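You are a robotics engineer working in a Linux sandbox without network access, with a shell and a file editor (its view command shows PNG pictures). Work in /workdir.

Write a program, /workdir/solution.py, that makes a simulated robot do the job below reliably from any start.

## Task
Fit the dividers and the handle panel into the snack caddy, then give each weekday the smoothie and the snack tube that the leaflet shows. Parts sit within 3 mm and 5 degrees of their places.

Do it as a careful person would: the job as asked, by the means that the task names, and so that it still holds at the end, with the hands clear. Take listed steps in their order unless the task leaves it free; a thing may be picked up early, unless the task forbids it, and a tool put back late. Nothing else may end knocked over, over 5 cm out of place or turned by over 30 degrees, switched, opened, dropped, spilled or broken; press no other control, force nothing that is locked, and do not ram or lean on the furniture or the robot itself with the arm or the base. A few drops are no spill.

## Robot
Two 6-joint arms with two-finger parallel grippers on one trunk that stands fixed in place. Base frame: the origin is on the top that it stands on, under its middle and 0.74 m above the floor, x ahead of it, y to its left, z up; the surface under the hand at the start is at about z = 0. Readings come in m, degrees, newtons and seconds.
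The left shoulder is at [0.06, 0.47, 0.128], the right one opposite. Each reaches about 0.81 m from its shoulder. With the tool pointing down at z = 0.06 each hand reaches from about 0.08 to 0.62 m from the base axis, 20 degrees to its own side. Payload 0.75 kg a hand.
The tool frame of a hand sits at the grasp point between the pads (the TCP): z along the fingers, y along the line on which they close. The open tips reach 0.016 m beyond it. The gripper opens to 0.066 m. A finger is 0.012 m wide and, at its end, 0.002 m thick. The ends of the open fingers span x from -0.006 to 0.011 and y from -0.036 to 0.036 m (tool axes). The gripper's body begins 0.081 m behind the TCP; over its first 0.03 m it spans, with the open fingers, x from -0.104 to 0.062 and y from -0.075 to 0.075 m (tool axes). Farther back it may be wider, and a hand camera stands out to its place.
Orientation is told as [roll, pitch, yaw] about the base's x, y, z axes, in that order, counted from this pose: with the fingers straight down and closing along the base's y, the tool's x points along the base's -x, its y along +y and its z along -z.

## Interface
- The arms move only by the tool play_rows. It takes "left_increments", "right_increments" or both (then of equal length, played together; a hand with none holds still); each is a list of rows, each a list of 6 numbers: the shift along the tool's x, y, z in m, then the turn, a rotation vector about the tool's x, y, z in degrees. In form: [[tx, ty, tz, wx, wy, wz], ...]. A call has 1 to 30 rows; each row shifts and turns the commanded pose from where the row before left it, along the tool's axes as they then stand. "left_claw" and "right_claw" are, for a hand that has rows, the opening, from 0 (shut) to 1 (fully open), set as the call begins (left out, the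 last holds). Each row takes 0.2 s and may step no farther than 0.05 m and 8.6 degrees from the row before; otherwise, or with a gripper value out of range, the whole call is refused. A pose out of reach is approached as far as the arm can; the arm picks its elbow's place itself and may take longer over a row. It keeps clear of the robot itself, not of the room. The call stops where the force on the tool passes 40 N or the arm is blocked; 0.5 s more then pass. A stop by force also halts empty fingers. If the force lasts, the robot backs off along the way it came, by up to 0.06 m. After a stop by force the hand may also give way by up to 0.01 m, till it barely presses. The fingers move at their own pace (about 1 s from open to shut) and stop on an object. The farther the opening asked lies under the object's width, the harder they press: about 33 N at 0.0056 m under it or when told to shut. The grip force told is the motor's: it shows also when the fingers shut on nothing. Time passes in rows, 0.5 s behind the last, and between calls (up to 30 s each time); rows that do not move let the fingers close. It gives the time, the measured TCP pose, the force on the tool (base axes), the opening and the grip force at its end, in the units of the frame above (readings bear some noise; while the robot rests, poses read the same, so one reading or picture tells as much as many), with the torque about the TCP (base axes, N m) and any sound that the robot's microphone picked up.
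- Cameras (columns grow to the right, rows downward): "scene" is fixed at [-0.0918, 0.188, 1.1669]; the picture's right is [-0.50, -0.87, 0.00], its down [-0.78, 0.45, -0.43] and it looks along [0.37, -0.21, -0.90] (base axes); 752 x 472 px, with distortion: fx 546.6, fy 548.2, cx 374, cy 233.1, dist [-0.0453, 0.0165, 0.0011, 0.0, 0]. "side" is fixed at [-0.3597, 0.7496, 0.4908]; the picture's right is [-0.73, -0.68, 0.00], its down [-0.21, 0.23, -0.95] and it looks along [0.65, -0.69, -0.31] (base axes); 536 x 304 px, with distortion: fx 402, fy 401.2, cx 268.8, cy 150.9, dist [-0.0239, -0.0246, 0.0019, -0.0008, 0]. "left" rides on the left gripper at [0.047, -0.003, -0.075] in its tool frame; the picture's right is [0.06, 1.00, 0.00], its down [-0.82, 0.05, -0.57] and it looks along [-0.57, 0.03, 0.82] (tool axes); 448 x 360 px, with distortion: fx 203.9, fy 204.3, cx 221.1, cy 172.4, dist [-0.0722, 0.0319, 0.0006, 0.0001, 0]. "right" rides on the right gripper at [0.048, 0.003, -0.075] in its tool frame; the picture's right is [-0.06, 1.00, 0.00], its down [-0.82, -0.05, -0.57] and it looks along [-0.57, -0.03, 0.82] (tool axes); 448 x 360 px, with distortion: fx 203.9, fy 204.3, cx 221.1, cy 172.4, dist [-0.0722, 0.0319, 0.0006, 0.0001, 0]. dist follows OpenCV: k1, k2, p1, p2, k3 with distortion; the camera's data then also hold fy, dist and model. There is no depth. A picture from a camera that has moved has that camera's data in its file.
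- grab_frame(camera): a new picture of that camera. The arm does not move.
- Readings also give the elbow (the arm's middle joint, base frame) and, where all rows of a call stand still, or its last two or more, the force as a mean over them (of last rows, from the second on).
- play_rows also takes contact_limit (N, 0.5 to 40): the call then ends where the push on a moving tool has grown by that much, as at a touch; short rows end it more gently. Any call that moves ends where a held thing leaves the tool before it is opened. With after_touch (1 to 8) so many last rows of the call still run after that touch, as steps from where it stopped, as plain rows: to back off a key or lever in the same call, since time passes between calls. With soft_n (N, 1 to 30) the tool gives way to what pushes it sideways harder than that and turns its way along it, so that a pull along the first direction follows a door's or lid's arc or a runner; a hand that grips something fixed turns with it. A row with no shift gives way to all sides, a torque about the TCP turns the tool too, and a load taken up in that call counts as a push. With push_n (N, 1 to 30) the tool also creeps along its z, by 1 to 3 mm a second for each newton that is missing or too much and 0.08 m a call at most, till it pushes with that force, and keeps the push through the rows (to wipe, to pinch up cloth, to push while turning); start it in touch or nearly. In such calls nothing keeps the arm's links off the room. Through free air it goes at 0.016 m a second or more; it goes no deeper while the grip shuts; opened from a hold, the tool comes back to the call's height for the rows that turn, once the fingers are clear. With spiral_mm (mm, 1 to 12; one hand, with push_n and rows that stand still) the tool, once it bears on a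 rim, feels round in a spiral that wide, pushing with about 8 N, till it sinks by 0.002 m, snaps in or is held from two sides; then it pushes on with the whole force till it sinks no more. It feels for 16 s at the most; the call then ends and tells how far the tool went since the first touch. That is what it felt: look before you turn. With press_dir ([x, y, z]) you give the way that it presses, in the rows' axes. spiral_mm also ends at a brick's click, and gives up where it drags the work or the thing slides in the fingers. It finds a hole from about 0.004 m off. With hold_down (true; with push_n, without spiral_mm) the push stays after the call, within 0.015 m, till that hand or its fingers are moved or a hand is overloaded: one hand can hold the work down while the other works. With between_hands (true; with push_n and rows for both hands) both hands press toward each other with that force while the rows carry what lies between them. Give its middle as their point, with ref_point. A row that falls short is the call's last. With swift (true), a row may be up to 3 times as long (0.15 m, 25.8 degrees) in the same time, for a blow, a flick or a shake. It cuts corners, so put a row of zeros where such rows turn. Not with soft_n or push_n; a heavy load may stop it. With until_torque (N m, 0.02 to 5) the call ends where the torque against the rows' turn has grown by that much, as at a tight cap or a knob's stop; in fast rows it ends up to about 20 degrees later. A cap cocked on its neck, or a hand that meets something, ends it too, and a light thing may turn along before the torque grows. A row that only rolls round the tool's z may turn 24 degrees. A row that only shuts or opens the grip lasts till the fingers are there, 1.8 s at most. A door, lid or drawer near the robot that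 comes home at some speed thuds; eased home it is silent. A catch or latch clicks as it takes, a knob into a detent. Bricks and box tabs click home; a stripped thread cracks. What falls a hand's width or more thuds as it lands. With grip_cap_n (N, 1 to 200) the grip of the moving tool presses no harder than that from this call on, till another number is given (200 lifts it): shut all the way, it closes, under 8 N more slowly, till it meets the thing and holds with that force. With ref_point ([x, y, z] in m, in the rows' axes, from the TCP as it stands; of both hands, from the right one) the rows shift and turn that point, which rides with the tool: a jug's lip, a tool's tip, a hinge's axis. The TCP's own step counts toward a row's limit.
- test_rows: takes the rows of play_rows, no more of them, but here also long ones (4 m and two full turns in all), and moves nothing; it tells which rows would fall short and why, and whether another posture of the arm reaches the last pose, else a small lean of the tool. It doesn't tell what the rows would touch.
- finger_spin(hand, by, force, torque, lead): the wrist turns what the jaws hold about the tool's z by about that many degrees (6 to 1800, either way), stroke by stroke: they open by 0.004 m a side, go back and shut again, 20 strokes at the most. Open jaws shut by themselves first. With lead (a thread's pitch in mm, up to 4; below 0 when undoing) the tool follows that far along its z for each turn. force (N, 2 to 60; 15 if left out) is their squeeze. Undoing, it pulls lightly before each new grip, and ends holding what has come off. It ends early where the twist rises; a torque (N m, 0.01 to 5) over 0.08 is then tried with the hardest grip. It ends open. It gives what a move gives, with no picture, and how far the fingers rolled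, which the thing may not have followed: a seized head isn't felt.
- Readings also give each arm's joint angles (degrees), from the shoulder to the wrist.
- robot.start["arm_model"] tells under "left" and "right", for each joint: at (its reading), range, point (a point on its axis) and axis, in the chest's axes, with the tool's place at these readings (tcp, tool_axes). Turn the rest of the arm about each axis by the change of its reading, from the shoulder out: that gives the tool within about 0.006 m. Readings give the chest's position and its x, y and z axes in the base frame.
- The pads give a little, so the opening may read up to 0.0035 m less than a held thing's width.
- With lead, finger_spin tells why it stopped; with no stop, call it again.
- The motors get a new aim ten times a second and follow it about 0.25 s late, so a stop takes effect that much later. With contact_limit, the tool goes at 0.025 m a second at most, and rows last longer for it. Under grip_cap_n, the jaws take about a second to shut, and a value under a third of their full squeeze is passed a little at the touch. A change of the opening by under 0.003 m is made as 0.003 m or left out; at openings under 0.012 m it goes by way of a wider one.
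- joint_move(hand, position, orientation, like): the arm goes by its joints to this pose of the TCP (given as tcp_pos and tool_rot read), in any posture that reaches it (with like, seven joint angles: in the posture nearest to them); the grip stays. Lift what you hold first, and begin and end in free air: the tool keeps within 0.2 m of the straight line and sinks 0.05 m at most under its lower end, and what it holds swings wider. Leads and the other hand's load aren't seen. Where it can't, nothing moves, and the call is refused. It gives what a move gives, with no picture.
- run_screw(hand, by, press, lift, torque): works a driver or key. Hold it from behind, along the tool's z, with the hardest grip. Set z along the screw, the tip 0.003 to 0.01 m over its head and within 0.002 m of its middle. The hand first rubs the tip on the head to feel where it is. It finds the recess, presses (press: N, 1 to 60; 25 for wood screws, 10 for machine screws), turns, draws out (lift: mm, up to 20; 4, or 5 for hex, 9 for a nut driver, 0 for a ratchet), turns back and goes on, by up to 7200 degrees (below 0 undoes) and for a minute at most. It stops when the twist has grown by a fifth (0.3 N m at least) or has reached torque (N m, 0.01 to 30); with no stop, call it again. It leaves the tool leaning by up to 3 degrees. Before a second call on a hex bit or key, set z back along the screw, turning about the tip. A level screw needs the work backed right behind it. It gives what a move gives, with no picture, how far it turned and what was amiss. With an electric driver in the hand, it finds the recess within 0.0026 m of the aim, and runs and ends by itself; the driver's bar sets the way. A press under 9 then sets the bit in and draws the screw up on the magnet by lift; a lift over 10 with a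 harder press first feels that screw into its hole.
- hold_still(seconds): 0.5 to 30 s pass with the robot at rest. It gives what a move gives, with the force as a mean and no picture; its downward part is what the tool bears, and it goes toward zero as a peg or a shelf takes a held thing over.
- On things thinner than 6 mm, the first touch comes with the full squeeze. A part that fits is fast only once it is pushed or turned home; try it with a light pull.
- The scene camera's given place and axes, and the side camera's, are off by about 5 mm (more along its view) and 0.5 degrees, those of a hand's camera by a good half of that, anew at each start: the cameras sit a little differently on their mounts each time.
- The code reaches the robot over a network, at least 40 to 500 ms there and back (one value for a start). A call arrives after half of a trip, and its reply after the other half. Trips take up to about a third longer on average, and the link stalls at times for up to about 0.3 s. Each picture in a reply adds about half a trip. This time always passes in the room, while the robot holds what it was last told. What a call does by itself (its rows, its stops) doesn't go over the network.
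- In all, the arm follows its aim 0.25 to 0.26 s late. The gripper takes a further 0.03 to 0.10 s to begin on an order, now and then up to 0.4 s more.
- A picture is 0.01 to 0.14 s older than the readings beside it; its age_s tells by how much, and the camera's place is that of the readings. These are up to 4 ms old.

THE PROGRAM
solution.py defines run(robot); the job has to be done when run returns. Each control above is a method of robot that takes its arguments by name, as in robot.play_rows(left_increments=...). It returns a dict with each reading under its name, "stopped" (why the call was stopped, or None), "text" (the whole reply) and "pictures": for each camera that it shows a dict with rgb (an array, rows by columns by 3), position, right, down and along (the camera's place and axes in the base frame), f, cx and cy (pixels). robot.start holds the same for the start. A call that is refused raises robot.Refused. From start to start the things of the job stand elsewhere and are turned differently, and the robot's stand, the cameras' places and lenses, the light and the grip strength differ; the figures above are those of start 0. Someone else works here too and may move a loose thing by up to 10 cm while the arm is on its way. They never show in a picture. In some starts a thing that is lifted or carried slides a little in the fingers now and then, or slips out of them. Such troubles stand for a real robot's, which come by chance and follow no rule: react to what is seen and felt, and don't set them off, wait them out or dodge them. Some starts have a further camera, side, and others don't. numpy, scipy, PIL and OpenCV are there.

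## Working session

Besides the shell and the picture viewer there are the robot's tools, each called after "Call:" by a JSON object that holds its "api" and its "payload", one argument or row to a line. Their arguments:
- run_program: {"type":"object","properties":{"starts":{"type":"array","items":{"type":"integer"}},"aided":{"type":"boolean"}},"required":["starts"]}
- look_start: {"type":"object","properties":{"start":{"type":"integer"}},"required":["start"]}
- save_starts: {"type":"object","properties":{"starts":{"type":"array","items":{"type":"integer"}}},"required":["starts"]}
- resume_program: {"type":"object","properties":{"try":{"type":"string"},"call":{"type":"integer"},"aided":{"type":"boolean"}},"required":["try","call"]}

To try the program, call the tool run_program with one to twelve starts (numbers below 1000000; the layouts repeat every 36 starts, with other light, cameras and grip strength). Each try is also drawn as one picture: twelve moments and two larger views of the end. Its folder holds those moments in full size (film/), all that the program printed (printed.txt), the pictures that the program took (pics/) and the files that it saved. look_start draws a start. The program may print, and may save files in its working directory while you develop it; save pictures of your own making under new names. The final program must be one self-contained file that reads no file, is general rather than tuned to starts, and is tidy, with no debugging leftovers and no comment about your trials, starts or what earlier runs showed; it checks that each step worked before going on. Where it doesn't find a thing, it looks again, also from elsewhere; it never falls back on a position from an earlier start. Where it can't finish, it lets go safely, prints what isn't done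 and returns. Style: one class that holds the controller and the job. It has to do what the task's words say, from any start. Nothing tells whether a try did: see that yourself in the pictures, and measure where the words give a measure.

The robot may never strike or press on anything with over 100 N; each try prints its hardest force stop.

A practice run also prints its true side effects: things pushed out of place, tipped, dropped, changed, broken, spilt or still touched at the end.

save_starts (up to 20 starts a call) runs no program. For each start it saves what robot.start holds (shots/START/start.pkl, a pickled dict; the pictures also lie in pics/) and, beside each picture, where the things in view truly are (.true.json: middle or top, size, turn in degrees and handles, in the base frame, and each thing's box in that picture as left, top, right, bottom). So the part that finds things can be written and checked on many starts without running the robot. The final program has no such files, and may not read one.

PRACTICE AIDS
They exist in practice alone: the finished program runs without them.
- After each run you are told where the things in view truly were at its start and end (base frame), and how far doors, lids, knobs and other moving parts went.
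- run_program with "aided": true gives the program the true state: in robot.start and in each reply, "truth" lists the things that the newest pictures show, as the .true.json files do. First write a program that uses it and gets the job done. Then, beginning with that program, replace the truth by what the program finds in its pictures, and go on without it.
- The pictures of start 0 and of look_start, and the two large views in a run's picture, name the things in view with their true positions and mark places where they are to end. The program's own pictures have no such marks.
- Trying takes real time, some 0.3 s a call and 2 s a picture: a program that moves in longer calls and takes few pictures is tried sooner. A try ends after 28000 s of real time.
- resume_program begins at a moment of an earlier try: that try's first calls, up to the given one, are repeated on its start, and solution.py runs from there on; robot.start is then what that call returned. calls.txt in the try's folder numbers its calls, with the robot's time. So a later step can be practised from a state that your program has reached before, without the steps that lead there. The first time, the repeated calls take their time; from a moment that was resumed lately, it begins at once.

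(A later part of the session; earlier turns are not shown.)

```bash
cd /workdir && cat src/20_models.py src/35_panel.py
```

```text
# ---------------------------------------------------------------- the things of the job
# The caddy's axes: x along it from Monday to Friday, y from the weekday strip to the back, z up from its foot.

LENGTH, WIDTH, RIM, FLOOR, WALL, PAD = 0.132, 0.058, 0.0555, 0.0065, 0.006, 0.003
DEPTH = RIM - FLOOR
GROOVES = (-0.075, -0.025, 0.025, 0.075)
STRIP = (0.019, 0.041)
BOARD_TOP, BAR = 0.009, 0.014
DIVIDER = Record(length=0.0515, height=0.049, thickness=0.004)
PANEL = Record(length=0.125, height=0.125, thickness=0.006)
RACK_PLACES = [flat_pose(0, y, 0, BOARD_TOP) for y in (-0.09, -0.03, 0.03, 0.09)] + [flat_pose(0.115, 0, 90, BOARD_TOP)]
TABLE, BOARD, RACK = ((-0.4, 0.4), (-0.6, 0.6)), ((-0.11, 0.11), (-0.131, 0.131)), ((-0.07, 0.141), (-0.131, 0.131))
SHEET, PLAN, SHEET_POSE = (-0.21, 0.21, 0, 0.301), (0.0576, 0.193, 0.0343, 0.0935), pose((0, 0, 0.009), rot("x", -30.4))
CELLS = [(x, y) for y in (0.026, -0.026) for x in (0, -0.05, 0.05, -0.1, 0.1)]
SEATS = [flat_pose(x, 0, 90, FLOOR) for x in GROOVES] + [flat_pose(0, 0, 0, FLOOR)]


@lru_cache(None)
def caddy_shape():
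    shape = new_shape()
    add_block(shape, (-LENGTH, LENGTH), (-WIDTH, WIDTH), (0, FLOOR))
    top = RIM - 0.0005
    for turn in (0, 90, 180, 270):
        half, depth, grooves, gap = (WIDTH, LENGTH, (0.0,), 0.0034) if turn % 180 else (LENGTH, WIDTH, GROOVES, 0.0025)
        face, end = depth - WALL - PAD, half - WALL - PAD
        side = new_shape()
        add_block(side, (-half, half), (depth - WALL, depth), (0, top))
        add_edge(side, (-half, depth, top), (half, depth, top), weight=0.7)
        add_edge(side, (-half, depth, 0), (half, depth, 0), weight=0.5)
        add_edge(side, (half, depth, 0), (half, depth, top), weight=0.7)
        add_edge(side, (end, face, FLOOR), (end, face, top), weight=0.3)
        marks = [-end] + [g + s * gap for g in grooves for s in (-1, 1)] + [end]
        for a, b in zip(marks[::2], marks[1::2]):
            add_block(side, (a, b), (face, depth - WALL), (0, top))
            add_edge(side, (a + 0.001, face, top), (b - 0.001, face, top), darker=(0, -1, 0))
            add_edge(side, (a, face, FLOOR), (b, face, FLOOR), weight=0.3)
        for g in grooves:
            for s in (-1, 1):
                add_edge(side, (g + s * gap, face, FLOOR), (g + s * gap, face, top), darker=(-s, 0, 0), weight=1.5)
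        add_shape(shape, side, flat_pose(0, 0, turn))
    for z, inward in zip(STRIP, (1, -1)):
        add_edge(shape, (-0.125, -WIDTH - 0.0003, z), (0.125, -WIDTH - 0.0003, z), darker=(0, 0, inward), weight=0.5)
    return shape


def plate_shape(half_outlines, thickness, half_solids):
    """A plate in the x-z plane, mirrored about x = 0; the figures are millimetres."""
    shape = new_shape()
    faces = (-thickness / 2, thickness / 2)
    for half in half_outlines:
        ring = np.array(half + [(-x, z) for x, z in half[::-1]]) / 1000
        for (x0, z0), (x1, z1) in zip(ring, np.roll(ring, -1, 0)):
            add_edge(shape, (x0, faces[0], z0), (x0, faces[1], z0))
            for y in faces:
                add_edge(shape, (x0, y, z0), (x1, y, z1))
    for corners in half_solids:
        for side in (-1, 1):
            add_solid(shape, [(side * x / 1000, y, z / 1000) for x, z in corners for y in faces])
    return shape


@lru_cache(None)
def divider_shape():
    return plate_shape([[(49.5, 0), (51.5, 2), (51.5, 49), (5.5, 49), (3.7, 47), (3.7, 24.5)]], DIVIDER.thickness,
                       [[(3.7, 0), (49.5, 0), (51.5, 2), (51.5, 49), (5.5, 49), (3.7, 47)],
                        [(-5, 0), (5, 0), (5, 24.5), (-5, 24.5)]])


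@lru_cache(None)
def panel_shape():
    notches = [corner for x in (25, 75) for corner in ((x - 2.6, 0), (x - 2.6, 25), (x + 2.6, 25), (x + 2.6, 0))]
    outline = notches + [(123, 0), (125, 2), (125, 47), (123, 49), (62, 49), (50, 115), (40, 125)]
    feet = [[(a, 0), (b, 0), (b, 26), (a, 26)] for a, b in ((-22.4, 22.4), (27.6, 72.4))]
    shape = plate_shape([outline, [(29, 89), (36, 96), (36, 104), (29, 111)]], PANEL.thickness, feet + [
        [(77.6, 0), (123, 0), (125, 2), (125, 47), (123, 49), (77.6, 49)], [(-1, 25), (80, 25), (80, 49), (-1, 49)],
        [(-1, 48), (62, 48), (54.7, 89), (-1, 89)], [(36, 88), (54.7, 88), (50, 115), (36, 115)],
        [(-1, 111), (50.7, 111), (50, 115), (40, 125), (-1, 125)]])
    face = list(product(np.arange(-5, 6) * 0.01, (-PANEL.thickness / 2, PANEL.thickness / 2), np.arange(5, 9) * 0.01))
    shape.points = np.vstack([edge_points(shape), face])
    return shape


@lru_cache(None)
def slab_shape(xs, ys, top, weight=1.0):
    """A board or the table, known by the edges of its top."""
    shape = new_shape()
    corners = [(xs[0], ys[0], top), (xs[1], ys[0], top), (xs[1], ys[1], top), (xs[0], ys[1], top)]
    for a, b in zip(corners, corners[1:] + corners[:1]):
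        add_edge(shape, a, b, weight=weight)
    return shape


@lru_cache(None)
def rack_shape():
    """The board with the rails between which the dividers and the panel stand."""
    shape = add_shape(new_shape(), slab_shape(*RACK, BOARD_TOP, 0.3), np.eye(4))
    for index, place in enumerate(RACK_PLACES):
        length, gap, height = (0.036, 0.0025, 0.011) if index < 4 else (0.072, 0.0035, 0.018)
        rails = new_shape()
        for side in (-1, 1):
            add_block(rails, (-length, length), (side * gap, side * (gap + 0.006)), (0, height), margin=0.0005)
        add_shape(shape, rails, place)
    return shape


@lru_cache(None)
def leaflet_shape():
    sheet = new_shape()
    for (x0, x1, z0, z1), inward, weight in ((SHEET, -1, 1), (PLAN, 1, 2)):
        corners = np.array([(x0, 0, z0), (x1, 0, z0), (x1, 0, z1), (x0, 0, z1)])
        for a, b in zip(corners, np.roll(corners, -1, 0)):
            add_edge(sheet, a, b, inward * (corners.mean(0) - (a + b) / 2), weight)
    add_block(sheet, SHEET[:2], (0.001, 0.004), SHEET[2:])
    return add_shape(new_shape(), sheet, SHEET_POSE)


def plan_points(x, y):
    """Where the leaflet's picture from above shows the point (x, y) of the caddy."""
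    scale = (PLAN[1] - PLAN[0]) / (2 * LENGTH)
    return apply(SHEET_POSE, np.stack([np.mean(PLAN[:2]) + scale * x, 0 * x, np.mean(PLAN[2:]) + scale * y], -1))


# ---------------------------------------------------------------- the robot
# Sections of a finger: z, its two x, and its two y counted from the pad.

FULL_OPENING, TIP, FOOT, MAST, PADS = 0.066, 0.016, 0.1, 0.045, pose((0.0025, 0, 0.007))
FINGER = ((TIP, -0.003, 0.009, 0.0, 0.0015), (-0.025, -0.018, 0.021, 0.004, 0.024),
          (-0.04, -0.026, 0.029, 0.005, 0.026), (-0.065, -0.022, 0.025, 0.006, 0.026))
GRIPPER_BLOCKS = (((-0.03, 0.03), (-0.075, 0.075), (-0.09, -0.063)), ((-0.112, -0.03), (-0.03, 0.03), (-0.125, -0.081)),
                  ((-0.04, 0.04), (-0.04, 0.04), (-0.23, -0.09)), ((0.03, 0.062), (-0.012, 0.012), (-0.087, -0.064)))
GRIPPER_CORNERS = np.array([(x, y, z) for xs, ys, zs in GRIPPER_BLOCKS for x in xs for y in ys for z in zs])


@lru_cache(None)
def gripper_shape(millimetres, body=True, margin=0.0):
    """The fingers at an opening, with or without the gripper's body."""
    shape, gap = new_shape(), millimetres / 2000
    for side in (-1, 1):
        for sections in (FINGER[:2], FINGER[1:]):
            add_solid(shape, [(x, side * (gap + y), z) for z, x0, x1, y0, y1 in sections
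                              for x in (x0, x1) for y in (y0, y1)], margin)
    for block in GRIPPER_BLOCKS if body else ():
        add_block(shape, *block, margin)
    return shape


def finger_edges(opening):
    """The edges by which a hand's camera knows its own fingers."""
    shape = new_shape()
    for side in (-1, 1):
        near, far = (0.00836, side * (opening / 2 + 0.0002), 0.0158), (-0.0017, side * (opening / 2 + 0.0002), 0.0158)
        add_edge(shape, near, far, darker=(0, side, 0), weight=3)
        add_edge(shape, far, (-0.02374, side * (opening / 2 + 0.00628), -0.045), darker=(0, side, 0))
        add_edge(shape, np.add(near, (0, side * 0.0004, 0)), (0.01348, side * (opening / 2 + 0.01478), -0.012),
                 darker=(0, 0, -1))
    return shape


def arm_shape(chain, q, opening):
    """A whole arm with its foot, a little thicker than it is."""
    elbow, wrist, T = links(chain, q)
    shape = add_shape(new_shape(), gripper_shape(round(opening * 1000), margin=0.005), T)
    box = np.array([(x, y, z) for x in (-1, 1) for y in (-1, 1) for z in (-1, 1)]) @ rot("z", q[0]).T
    for a, b, half in ((chain.shoulder * [1, 1, 0.4], chain.shoulder, 0.065), (chain.shoulder, elbow, 0.05),
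                       (elbow, wrist, 0.04)):
        add_solid(shape, np.vstack([a + half * box, b + half * box]))
    return shape


def wall_grips():
    """Tool poses, in the caddy's axes, that pinch one of its walls; the better ones first."""
    middle = WIDTH - (WALL + PAD) / 2
    spots = [(x, side * middle, 0) for x in (0, -0.05, 0.05, -0.1, 0.1) for side in (-1, 1)]
    spots += [(side * (LENGTH - WIDTH + middle), y, 90) for y in (-0.026, 0.026) for side in (-1, 1)]
    return [tool_pose((x, y, RIM - 0.008), yaw + flip, lean) for lean in (0, 15, 30, 45) for x, y, yaw in spots
            for flip in (0, 180)]


def plate_grips(size):
    """Tool poses, in a plate's axes, that pinch it by its faces."""
    spot, leans = ((0, 0, size.height - 0.008), (0, 10, 20, 30)) if size is PANEL else ((-0.012, 0, size.height - 0.02), (10, 20, 30))
    return [tool_pose(spot, 0, lean) @ pose((0, 0, -0.6 * TIP)) for lean in leans]


def bar_grips():
    """Tool poses, in the panel's axes, that pinch its handle's bar by the edges, with one finger in the hole."""
    return [pose((0, 0, PANEL.height - 0.007), rot("x", 90)) @ tool_pose((0, 0, 0), flip, lean) @ pose((0, 0, 0.005 - TIP))
            for lean in (0, -15, 15) for flip in (0, 180)]


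def gripper_gap(T, opening, obstacles):
    """How far the gripper at the pose T stays from the obstacles' points, from their two walls and from the table."""
    local = (obstacles.points - T[:3, 3]) @ T[:3, :3]
    local = local[(abs(local - (-0.025, 0, -0.107)) < (0.11, 0.1, 0.145)).all(1)]
    solids = gripper_shape(round(opening * 1000)).solids
    gaps = [(local @ planes[:, :3].T + planes[:, 3]).max(1).min() for planes in solids] if len(local) else []
    x, y, z = apply(T, GRIPPER_CORNERS).T
    return min(0.022, obstacles.far_wall - x.max(), y.min() - obstacles.right_wall, z.min() - BOARD_TOP, *gaps)


# ---------------------------------------------------------------- finding the panel where it has fallen
# A fall is the pixel of the panel's middle, the height of its lowest corner, its heading and its two slopes.

PANEL_MIDDLE, PANEL_SPREAD = pose((0, 0, 0.05)), (0.005, 0.012, 0.005, 5, 2, 3)


def fall_poses(camera, falls):
    poses = np.tile(np.eye(4), (len(falls), 1, 1))
    poses[:, :3, :3] = Rotation.from_euler("ZYX", falls[:, 3:] + (0, 0, 90), degrees=True).as_matrix()
    lowest = (poses[:, 2, :3] @ apply(inv(PANEL_MIDDLE), panel_shape().edges[:, :3]).T).min(1)
    poses[:, :3, 3] = on_level(camera, falls[:, :2], (abs(falls[:, 2]) - lowest)[:, None])
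    return poses @ inv(PANEL_MIDDLE)


def fall_match(camera, dark, falls, blur):
    """For many falls, how well the panel's outline lies on edges and its face on dark pixels; seen edge on, that tells less."""
    poses = np.float32(inv(camera.T) @ fall_poses(camera, falls))

    def pixels(points):
        local = np.float32(points) @ poses[:, :3, :3].transpose(0, 2, 1) + poses[:, None, :3, 3]
        return np.clip(to_pixels(camera, local), 0, camera.size - 1)

    lines = [np.linspace(e[:3], e[3:6], int(np.linalg.norm(e[3:6] - e[:3]) / 0.025) + 2)
             for e in panel_shape().edges if min(e[1], e[4]) > 0 and np.linalg.norm(e[3:6] - e[:3]) > 0.03]
    a, b = pixels(np.vstack([line[:-1] for line in lines])), pixels(np.vstack([line[1:] for line in lines]))
    (u, v), (du, dv) = np.int32((a + b + 1) / 2).T, (b - a).T
    directions = np.int32(np.round(np.arctan2(du, -dv) / np.pi * DIRECTIONS)) % DIRECTIONS
    face = [(x, 0, z) for z, half in ((0.01, 0.115), (0.04, 0.115), (0.078, 0.046), (0.118, 0.034)) for x in np.linspace(-half, half, 5)]
    facing = abs((poses[:, :3, 1] * poses[:, :3, 3]).sum(1)) / np.linalg.norm(poses[:, :3, 3], axis=1)
    match = blur * nearness_maps(camera, blur)[directions, v, u].mean(0) + 0.5 * pick(dark, pixels(face)).mean(1)
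    return match * np.minimum(facing, 0.5) ** 0.2


def fall_guesses(camera, dark, upright):
    """The poses that best explain a picture's dark patches by the panel, roughly upright or roughly lying."""
    rng, seeds = np.random.default_rng(0), np.argwhere(cv2.erode(dark, np.ones((5, 5))) > 0.5)[:, ::-1]
    if not len(seeds):
        return []
    turns = rng.normal(size=(30000, 3)) * (1000, 8, 18) - (0, 0, 90 * upright)
    falls = np.c_[rng.choice(seeds, len(turns)), rng.choice((0, RIM), len(turns)), turns]
    for number, blur, step in ((1000, 3.0, 1.0), (400, 3.0, 0.7), (200, 3.0, 0.5), (200, 1.4, 0.4), (100, 1.4, 0.25)):
        falls = falls[np.argsort(-fall_match(camera, dark, falls, blur))[:number]]
        tries = falls[:, None] + rng.normal(size=(len(falls), 20, 6)) * step * (4, 4, 0.005, 5, 5, 8)
        tries[:, 0] = falls
        values = fall_match(camera, dark, tries.reshape(-1, 6), blur).reshape(len(falls), -1)
        falls = tries[np.arange(len(falls)), values.argmax(1)]
    distinct = []
    for T in fall_poses(camera, falls[np.argsort(-values.max(1))]):
        if all(apart(T, other) > 0.02 for other in distinct):
            distinct.append(T)
    return distinct[:5]


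def fit_panel(camera, T, cover):
    """Lays the panel's outline on a picture, starting from the pose T.
    Its notched foot counts for little, as the caddy with its dividers looks much the same."""
    def moved(v):
        return T @ PANEL_MIDDLE @ twist(v) @ inv(PANEL_MIDDLE)

    shape = add_shape(new_shape(), panel_shape(), np.eye(4))
    shape.edges[shape.edges[:, [2, 5]].max(1) < 0.03, 9] = 0.2
    fit = search([make_sight(camera, shape, lambda v: inv(camera.T) @ moved(v), cover)], PANEL_SPREAD)
    fit.T = moved(fit.x)
    return fit
```

```bash
cd /workdir && cat src/30_scene.py
```

```text
# ---------------------------------------------------------------- colours
# Shades are given in a camera's three channels, counted from the leaflet's white.

KINDS = {"strawberry smoothie": ((-0.2, 0.38, -0.16), (-0.6, 0.45, -0.02)),
         "mango smoothie": ((-0.3, 0.09, 1.05), (-0.8, 0.18, 1.35)),
         "blueberry smoothie": ((-0.45, 0.31, -0.56), (-0.95, 0.45, -0.45)),
         "raisin tube": ((-0.8, 1.15, 0.12), (-0.5, 0.68, 0.1), (-1.35, 1.0, 0.35)),
         "pistachio tube": ((-0.55, -0.52, 0.62), (-0.9, -0.46, 0.78)),
         "apricot tube": ((-0.5, 0.47, 1.0), (-0.95, 0.56, 0.92)),
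         "cashew tube": ((-0.45, -0.6, -0.42), (-1.0, -0.4, -0.27)),
         "almond tube": ((-0.78, 0.39, 0.48), (-0.55, 0.28, 0.33), (-1.2, 0.56, 0.44))}
WOOD = ((-0.37, 0.185, 0.34), (-0.55, 0.225, 0.5), (-0.42, 0.16, 0.55), (-0.62, 0.27, 0.66))
WHITE = ((-0.15, 0.0, 0.01), (-0.45, 0.07, 0.16))
DARK = ((-1.6, 0.05, 0.05), (-1.4, -0.02, -0.25), (-1.15, 0.29, 0.21), (-1.5, 0.33, 0.26), (-1.85, 0.31, 0.19))


def colour_shares(colours):
    """How much each colour is like each of the kinds, like wood and like white."""
    def likeness(brightness, *tint):
        strength = np.hypot(*tint)
        spreads = np.array([0.28, 0.05 + 0.18 * strength, 0.03 + 0.05 * strength])
        distance = (((colours - np.float32([brightness, *tint])) @ np.float32(rot("x", bearing(tint)) / spreads)) ** 2).sum(-1)
        return (1 + distance / 8) ** -5 / np.float32(spreads.prod())

    shares = np.stack([sum(likeness(*shade) for shade in shades) for shades in (*KINDS.values(), WOOD, WHITE, DARK)], -1)
    return shares[..., :-1] / (shares.sum(-1, keepdims=True) + 1e-3)


def table_colour(camera, cover):
    grid, channels, shown = top_view(camera, 0.0, cover)
    return np.median(channels[shown & (abs(grid[..., :2] - (0.35, 0)) < (0.3, 0.55)).all(-1)], axis=0)


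def leaflet_places(camera, cover, far_edge):
    """Roughly where the leaflet stands, from the near edges of the largest white patches on the table."""
    grid, channels, shown = top_view(camera, SHEET_POSE[2, 3], cover)
    relative = channels - table_colour(camera, cover)
    paper = shown & (relative[..., 0] > -0.15) & (relative[..., 1:].sum(2) < -0.25) & (abs(grid[..., 1]) < 0.5)
    paper &= (grid[..., 0] > 0) & (grid[..., 0] < far_edge - 0.03)
    _, labels, stats, _ = cv2.connectedComponentsWithStats(cv2.erode(paper.astype(np.uint8), np.ones((3, 3))))
    places = []
    for label in 1 + np.argsort(-stats[1:, cv2.CC_STAT_AREA])[:2]:
        patch, edges = grid[labels == label], []
        for yaw in np.arange(-135, -44, 1.5):
            local = patch @ rot("z", yaw)
            for level in np.percentile(local[:, 1], (0.2, 1.5), method="lower"):
                along = local[abs(local[:, 1] - level - 0.004) < 0.006, 0]
                edges.append((len(along), *(rot("z", yaw) @ (along.mean(), level - 0.004, 0))[:2], yaw))
        places.append(max(edges)[1:])
    return places


# ---------------------------------------------------------------- finding items by their colours
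# A stance is x, y and z of an item's middle, then the heading and the tilt of its axis from foot to cap.

def item_pose(size, stance):
    R = rot("z", stance[3] if stance[4] else 0) @ rot("y", stance[4])
    return pose(stance[:3] - R[:, 2] * size.height / 2, R)


def resting_height(size, angle):
    return np.where(angle, size.radius, size.height / 2)


def stance_axes(stances):
    heading, angle = np.radians(stances[:, 3:].T)
    return np.c_[np.sin(angle) * np.cos(heading), np.sin(angle) * np.sin(heading), np.cos(angle)]


def stance_of(size, T):
    """The stance for a pose, made upright or lying if it nearly is."""
    angle = next((angle for angle in (0, 90) if abs(tilt(T) - angle) < 9), tilt(T))
    return np.r_[apply(T, (0, 0, size.height / 2)), bearing(T[:, 2]), angle]


def level_pose(size, T):
    return item_pose(size, stance_of(size, T))


def apart(A, B):
    """How far the foot or the cap of an item goes from the pose A to the pose B."""
    ends = [(0, 0, 0), (0, 0, 0.09)]
    return np.linalg.norm(apply(A, ends) - apply(B, ends), axis=1).max()


def surface_patches(size):
    """Patches of an item, with x toward the eye: place, area seen from the side and from the cap, and role
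    (0 coloured, 1 white, 2 the space beside it)."""
    patches = []
    for z0, r0, z1, r1, white in size.bands:
        count, slope = int(np.ceil((z1 - z0) / 0.012)), (r0 - r1) / (z1 - z0)
        for share in (np.arange(count) + 0.5) / count:
            z, r, area = z0 + share * (z1 - z0), r0 + share * (r1 - r0), (z1 - z0) / count * r0 * 0.55
            patches += [(r * np.cos(a), r * np.sin(a), z, np.cos(a) * area, slope * area, white) for a in np.arange(-2, 3) * 0.55]
            patches += [(0, side * (r + 0.007), z, area, area / 2, 2) for side in (-1, 1)]
    for z, r, facing, white in ((0, size.radius, -1, True), (size.height, size.bands[-1][3], 1, False)):
        patches += [(*point, 0, facing * 0.4 * r * r, white) for point in ring(0.7 * r, z, 8)]
    return np.array(patches, float)


def kind_paint(camera, shares, item, cover, twins):
    """Where a picture has an item's colour, but for that of its twins (points on them). The seeds are spread over these
    patches; the evidence holds what each pixel tells for each role, and how deep the cover lies there."""
    own, wood, white = shares[..., list(KINDS).index(item.name)].copy(), shares[..., -2], shares[..., -1]
    for points in twins:
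        cv2.fillConvexPoly(own, cv2.convexHull(np.int32(project(camera, points).clip(-2000, 2000))), 0.0)
    seeds, smooth = [], cv2.GaussianBlur(own, (0, 0), 2.0)
    while len(seeds) < 300 and smooth.max() > 0.35:
        seeds.append(np.unravel_index(smooth.argmax(), smooth.shape)[::-1])
        radius = camera.K[0, 0] * 0.015 / np.linalg.norm(on_level(camera, seeds[-1:], 0.04)[0] - camera.T[:3, 3])
        cv2.circle(smooth, tuple(map(int, seeds[-1])), int(np.clip(radius, 6, 40)), 0.0, -1)
    evidence = [own - 0.7 * wood - 0.2 * white, 0.6 * white - 0.4 * wood - 0.4 * own, -0.6 * own, depth_map(camera, cover)]
    return Record(camera=camera, size=item.size, cover=cover, seeds=seeds, evidence=np.dstack(evidence))


def paint_match(paint, stances, showing):
    """For many stances of an item, how many pixels speak for it, and their share of those that it should fill.
    Showing is the share of an item that is expected to be in sight."""
    camera, patches, axes = paint.camera, surface_patches(paint.size), stance_axes(stances)
    to_eye = camera.T[:3, 3] - stances[:, :3]
    axial = (to_eye * axes).sum(1, keepdims=True)
    toward = to_eye - axial * axes
    radial = np.linalg.norm(toward, axis=1, keepdims=True) + 1e-9
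    frames = np.stack([toward / radial, np.cross(axes, toward / radial), axes], 1)
    local = apply(inv(camera.T), stances[:, None, :3] + (patches[:, :3] - (0, 0, paint.size.height / 2)) @ frames)
    areas = np.maximum(radial * patches[:, 3] + axial * patches[:, 4], 0) * camera.K[0, 0] ** 2 / np.hypot(radial, axial) ** 3
    roles, pixels = patches[:, 5].astype(int), to_pixels(camera, local)
    values = pick(paint.evidence, pixels)
    shown = areas * (local[..., 2] < values[..., 3] + 0.004)
    match = (values[:, np.arange(len(roles)), roles] * in_picture(camera, pixels, 0) * shown).sum(1)
    expected, shown = showing * areas[:, roles < 2].sum(1), shown[:, roles < 2].sum(1)
    match[(stances[:, 2] < 0) | (shown < 0.6 * expected)] = -1e6
    return match, match / np.maximum(shown, expected)


def item_guesses(paint, height, resting, count, noted):
    """The noted stances and those that best explain a colour's patches; a resting item stands or lies, another may be
    anyhow. height(stances) tells how high their middles would be, nan where no item can be."""
    def value(stances):
        stances[:, 2] = np.nan_to_num(height(stances), nan=-1)
        return paint_match(paint, stances, 1.0 if resting else 0.5)

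    def rated(stances):
        return [(share, item_pose(paint.size, stance)) for share, stance in zip(value(stances)[1], stances) if share > 0.15]

    rng, found = np.random.default_rng(0), []
    spread = np.array((1, 1, 0, 1500, 0) if resting else (1, 1, 1.5, 1500, 1000))
    for angle in () if not paint.seeds else (0, 90) if resting else (0, 45, 90, 135, 180):
        levels = (0.05, 0.08, 0.11) if not resting else (0.035, 0.06) if angle else (0.04, 0.06, 0.08, 0.1)
        stances = np.array([(*point, heading, angle) for z in levels for point in on_level(paint.camera, paint.seeds, z)
                            for heading in (range(0, 360, 30) if angle % 180 else (0,))])
        for number, step in ((80, 0.01), (50, 0.005), (40, 0.0025), (40, 0.0012)):
            order = np.argsort(-value(stances)[0])[:number]
            tries = stances[order, None] + rng.normal(size=(len(order), 12, 5)) * step * spread
            tries[:, 0] = stances[order]
            stances = tries[np.arange(len(tries)), value(tries.reshape(-1, 5))[0].reshape(len(tries), -1).argmax(1)]
        found += rated(stances)
    distinct = []
    for guess in sorted(found, key=lambda guess: -guess[0]):
        if all(apart(guess[1], other[1]) > 0.018 for other in distinct):
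            distinct.append(guess)
    return distinct[:count] + (rated(np.array(noted)) if noted else [])


def sighting(paint, share, T, resting):
    """Lays an item's outline on a picture, starting from the pose T at which that share of its colour is seen."""
    camera, size, middle = paint.camera, paint.size, apply(T, (0, 0, paint.size.height / 2))

    def moved(v):
        return pose(middle) @ twist(v) @ pose(-middle) @ T

    shape = round_shape(size, apply(inv(T), camera.T[:3, 3]))
    sights = [make_sight(camera, shape, lambda v: inv(camera.T) @ moved(v), paint.cover)]
    fit = refine(sights, (0.004, 0.004, 0.002, 0.01, 0.01, 4)) if resting else search(sights, (0.005, 0.005, 0.01, 6, 6, 6))
    outline = fit.score * min(1, fit.support / 15)
    return Record(T=level_pose(size, moved(fit.x)), outline=outline, worth=min(share, 0.7) + outline - 0.3 * (not resting),
                  ray=middle + fit.x[:3] - camera.T[:3, 3])


def clash(a, b):
    """Whether two sightings, each of an item along a ray from the eye, cannot both be true."""
    in_line = np.linalg.norm(np.cross(a.ray, b.ray)) < 0.03 * np.linalg.norm(b.ray)
    return a.item is b.item or np.linalg.norm(a.ray - b.ray) < 0.03 or (in_line and a.item.name == b.item.name)
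```

```bash
cd /workdir && cp -r src old/src_ctx9a && awk 'length>120 {print substr(FILENAME,5,2)":"FNR":"$0}' src/*.py
```

```text
10:120:        points = np.vstack([np.linspace(e[:3], e[3:6], int(np.linalg.norm(e[3:6] - e[:3]) / 0.006) + 2) for e in shape.edges])
20:183:    spot, leans = ((0, 0, size.height - 0.008), (0, 10, 20, 30)) if size is PANEL else ((-0.012, 0, size.height - 0.02), (10, 20, 30))
20:189:    return [pose((0, 0, PANEL.height - 0.007), rot("x", 90)) @ tool_pose((0, 0, 0), flip, lean) @ pose((0, 0, 0.005 - TIP))
25:4:# An item's axes: z from the middle of its foot to its cap. Each band has z and radius at both ends, and is white or not.
25:18:    """Ways to hold an item that is tilted by that angle: the lean against its axis, the spin about it, the width held and
25:19:    the unspun tool pose. Where a lying item is cramped, the spin may also set the fingers aside, so that they roll it clear."""
25:27:                         key=(lean, spin, offset)) for spin in spins for offset in ((0, -0.005, 0.005) if lying and cramped else (0,))]
30:24:        distance = (((colours - np.float32([brightness, *tint])) @ np.float32(rot("x", bearing(tint)) / spreads)) ** 2).sum(-1)
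30:27:    shares = np.stack([sum(likeness(*shade) for shade in shades) for shades in (*KINDS.values(), WOOD, WHITE, DARK)], -1)
30:96:            patches += [(r * np.cos(a), r * np.sin(a), z, np.cos(a) * area, slope * area, white) for a in np.arange(-2, 3) * 0.55]
30:114:    evidence = [own - 0.7 * wood - 0.2 * white, 0.6 * white - 0.4 * wood - 0.4 * own, -0.6 * own, depth_map(camera, cover)]
30:128:    areas = np.maximum(radial * patches[:, 3] + axial * patches[:, 4], 0) * camera.K[0, 0] ** 2 / np.hypot(radial, axial) ** 3
30:146:        return [(share, item_pose(paint.size, stance)) for share, stance in zip(value(stances)[1], stances) if share > 0.15]
30:176:    fit = refine(sights, (0.004, 0.004, 0.002, 0.01, 0.01, 4)) if resting else search(sights, (0.005, 0.005, 0.01, 6, 6, 6))
30:178:    return Record(T=level_pose(size, moved(fit.x)), outline=outline, worth=min(share, 0.7) + outline - 0.3 * (not resting),
35:18:    """For many falls, how well the panel's outline lies on edges and its face on dark pixels; seen edge on, that tells less."""
35:30:    face = [(x, 0, z) for z, half in ((0.01, 0.115), (0.04, 0.115), (0.078, 0.046), (0.118, 0.034)) for x in np.linspace(-half, half, 5)]
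50:33:            self.arms[hand] = Record(chain=chain, q=solve(chain, self.read_pose(hand)), command=self.read_pose(hand), adrift=True,
50:115:        return np.min([*rooms, np.linalg.norm(points[:, :2], axis=1) - MAST, -self.outside("table", *TABLE, points)], axis=0)
50:130:        clouds = [apply(self.place(thing), edge_points(thing.shape)) for thing in self.things(*but) if thing.on not in HANDS]
50:137:            clouds += [ring(FOOT if z < 0.03 else 0.06, z, 24) + arm.chain.shoulder * (1, 1, 0) for arm in self.arms.values()]
50:154:                add_shape(shape, gripper_shape(round(self.opening(hand) * 1000), False, 0.0015), back @ self.frame(hand))
50:164:        """Fits a shape, which the estimate x puts at where(x), to a picture; a good and credible fit corrects the estimate."""
50:212:        fits = [fit_place(camera, shape, (x, y, former[2] + wrap(yaw - former[2], turns)), spread, cover) for x, y, yaw in places]
50:236:            shape, needed = round_shape(thing.size, apply(inv(self.place(thing)), camera.T[:3, 3])), max(needed, ITEM_SCORE)
50:258:        twins = [apply(self.place(thing), edge_points(thing.shape)) for thing in self.contents() if thing.name == loose[0].name]
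50:266:        return [Record(item=item, T=seen.T, ray=seen.ray, worth=seen.worth - self.surprise(item, seen.T)) for item, seen in pairs]
50:273:            cores = stances[:, None, :3] + stance_axes(stances)[:, None] * np.linspace(-0.3, 0.3, 4)[:, None] * paint.size.height
50:274:            clear = np.minimum(tree.query(cores, distance_upper_bound=0.02)[0], cores[..., 2]).min(1) > 0.5 * paint.size.radius
50:289:        """Takes a hand's camera to places from which it sees the target clear of the fingers, and gives its pictures."""
50:308:        azimuths = sorted(ahead + np.arange(-75, 76, 15), key=lambda a: abs(wrap(a - yaw - side, 180)) + 0.5 * abs(a - ahead))
50:365:            self.take(self.robot.joint_move(hand=hand, position=T[:3, 3].tolist(), orientation=turn.tolist(), like=like.tolist()))
50:377:            for aim in between(arm.command, forward(arm.chain, q - sag + arm.lead[:, 0] + sense * (band + arm.lead[:, 1])),
50:419:        self.take(self.robot.play_rows(**{hand + "_increments": [[0.0] * 6], hand + "_claw": min(opening / FULL_OPENING, 1.0)},
50:428:        thing.taken, thing.stray = Record(width=self.opening(hand), force=force, grip=grip, on=thing.on, T=thing.T), False
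50:451:        """Opens the fingers, notes where that leaves the held thing, and gets clear of it: up, or back if a finger is under it."""
50:487:                swing = swung_way(arm.chain, [up[-1], np.r_[middle, up[-1][5]], np.r_[middle, down[0][5]], down[0]], height)
60:15:            if not any(self.way_is_free(place, points) and suits(place, True) and self.slide_caddy(place) for place in places):
60:81:        seats = SEATS[4:] if part.size is PANEL else [seat for seat in SEATS[:4] if all(abs(seat[0, 3] - x) > 0.01 for x in taken)]
60:82:        return sorted(seats, key=lambda seat: -np.linalg.norm((self.frame("caddy") @ seat)[:3, 3] - self.arms["right"].chain.shoulder))
60:104:            least = min(joint_room(chain, solve(chain, raised(caddy @ turned @ grip, height))) for height in (0, RIM + 0.01))
60:122:        """Puts a hand's camera where it sees the face of a plate in that seat, away from the other hand with its grip."""
60:130:            for camera in self.lookouts(hand, target, sorted(ahead + np.arange(-60, 61, 10), key=drawback), elevation, 0.3):
60:160:        if part.size is not PANEL or not any(self.spot_panel(part, camera) and self.inspect_panel(part) for camera in self.views()):
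60:174:        """Searches a picture for the panel, standing where it belongs or toppled anywhere on the table; notes its pose."""
60:179:        poses = [self.frame("rack") @ RACK_PLACES[4], *(raised(self.frame("caddy") @ SEATS[4], lift) for lift in (0, 0.02, 0.04))]
60:191:        hand = min(HANDS, key=lambda hand: np.linalg.norm(target - self.arms[hand].chain.shoulder) - 0.1 * (hand == "left"))
60:199:        """Looks at the caddy and at the held thing, which may have turned by about so much; gives whether that was seen."""
60:215:            wobble = flat_pose(size * np.cos(angle), size * np.sin(angle), np.degrees(size * np.sin(1.5 * angle) / part.size.length))
70:11:        grips = [grip for grip in item_grips(item.size, tilt(T), least_gap < 0) if not cell or abs(grip.lean) in TOP_LEANS]
70:50:        for lying, needed, middle in ((False, 0.045, shoulder + (0.27, 0.15, 0)), (True, 0.065, shoulder + (0.27, 0.15, 0)),
70:63:        """The first of the fewest moves, up to most, that bring an item into its cell: hold to pick, hold to put, goal."""
70:77:                return max(found, key=lambda move: min(move[0].worth, move[1].worth) + 0.3 * (move[0].worth + move[1].worth))
70:87:            for item in sorted((item for item in loose if len(item.failed) == failures), key=lambda item: not item.moved):
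70:137:        """Picks an item up; False if a closer look calls for another plan. A hold counts as failed till it has worked."""
70:155:        gap = min(gripper_gap(tool, hold.opening, self.obstacles(item)), foot_gap(self.arms[hand].chain, tool, hold.opening) - 0.004)
80:12:            if name in HANDS and not any(self.observe(view, finger_edges(self.opening(name)), lambda x: self.frame(name, x), needed=0.7)
80:26:                                         missed=[], failed=[], moved=False, stray=False) for kind, size, cell in zip(kinds, sizes, CELLS)]
80:32:        """The kinds that a picture of the leaflet shows for the cells; None unless each day has a smoothie and a tube."""
80:34:        colours = pick(camera.channels, project(camera, apply(self.frame("leaflet"), plan_points(spots[..., 0], spots[..., 1]))))
80:106:            for step, tries in ((self.get_ready, 2), (self.read_leaflet, 2), (self.find_snacks, 2), (self.find_front, 3),
```

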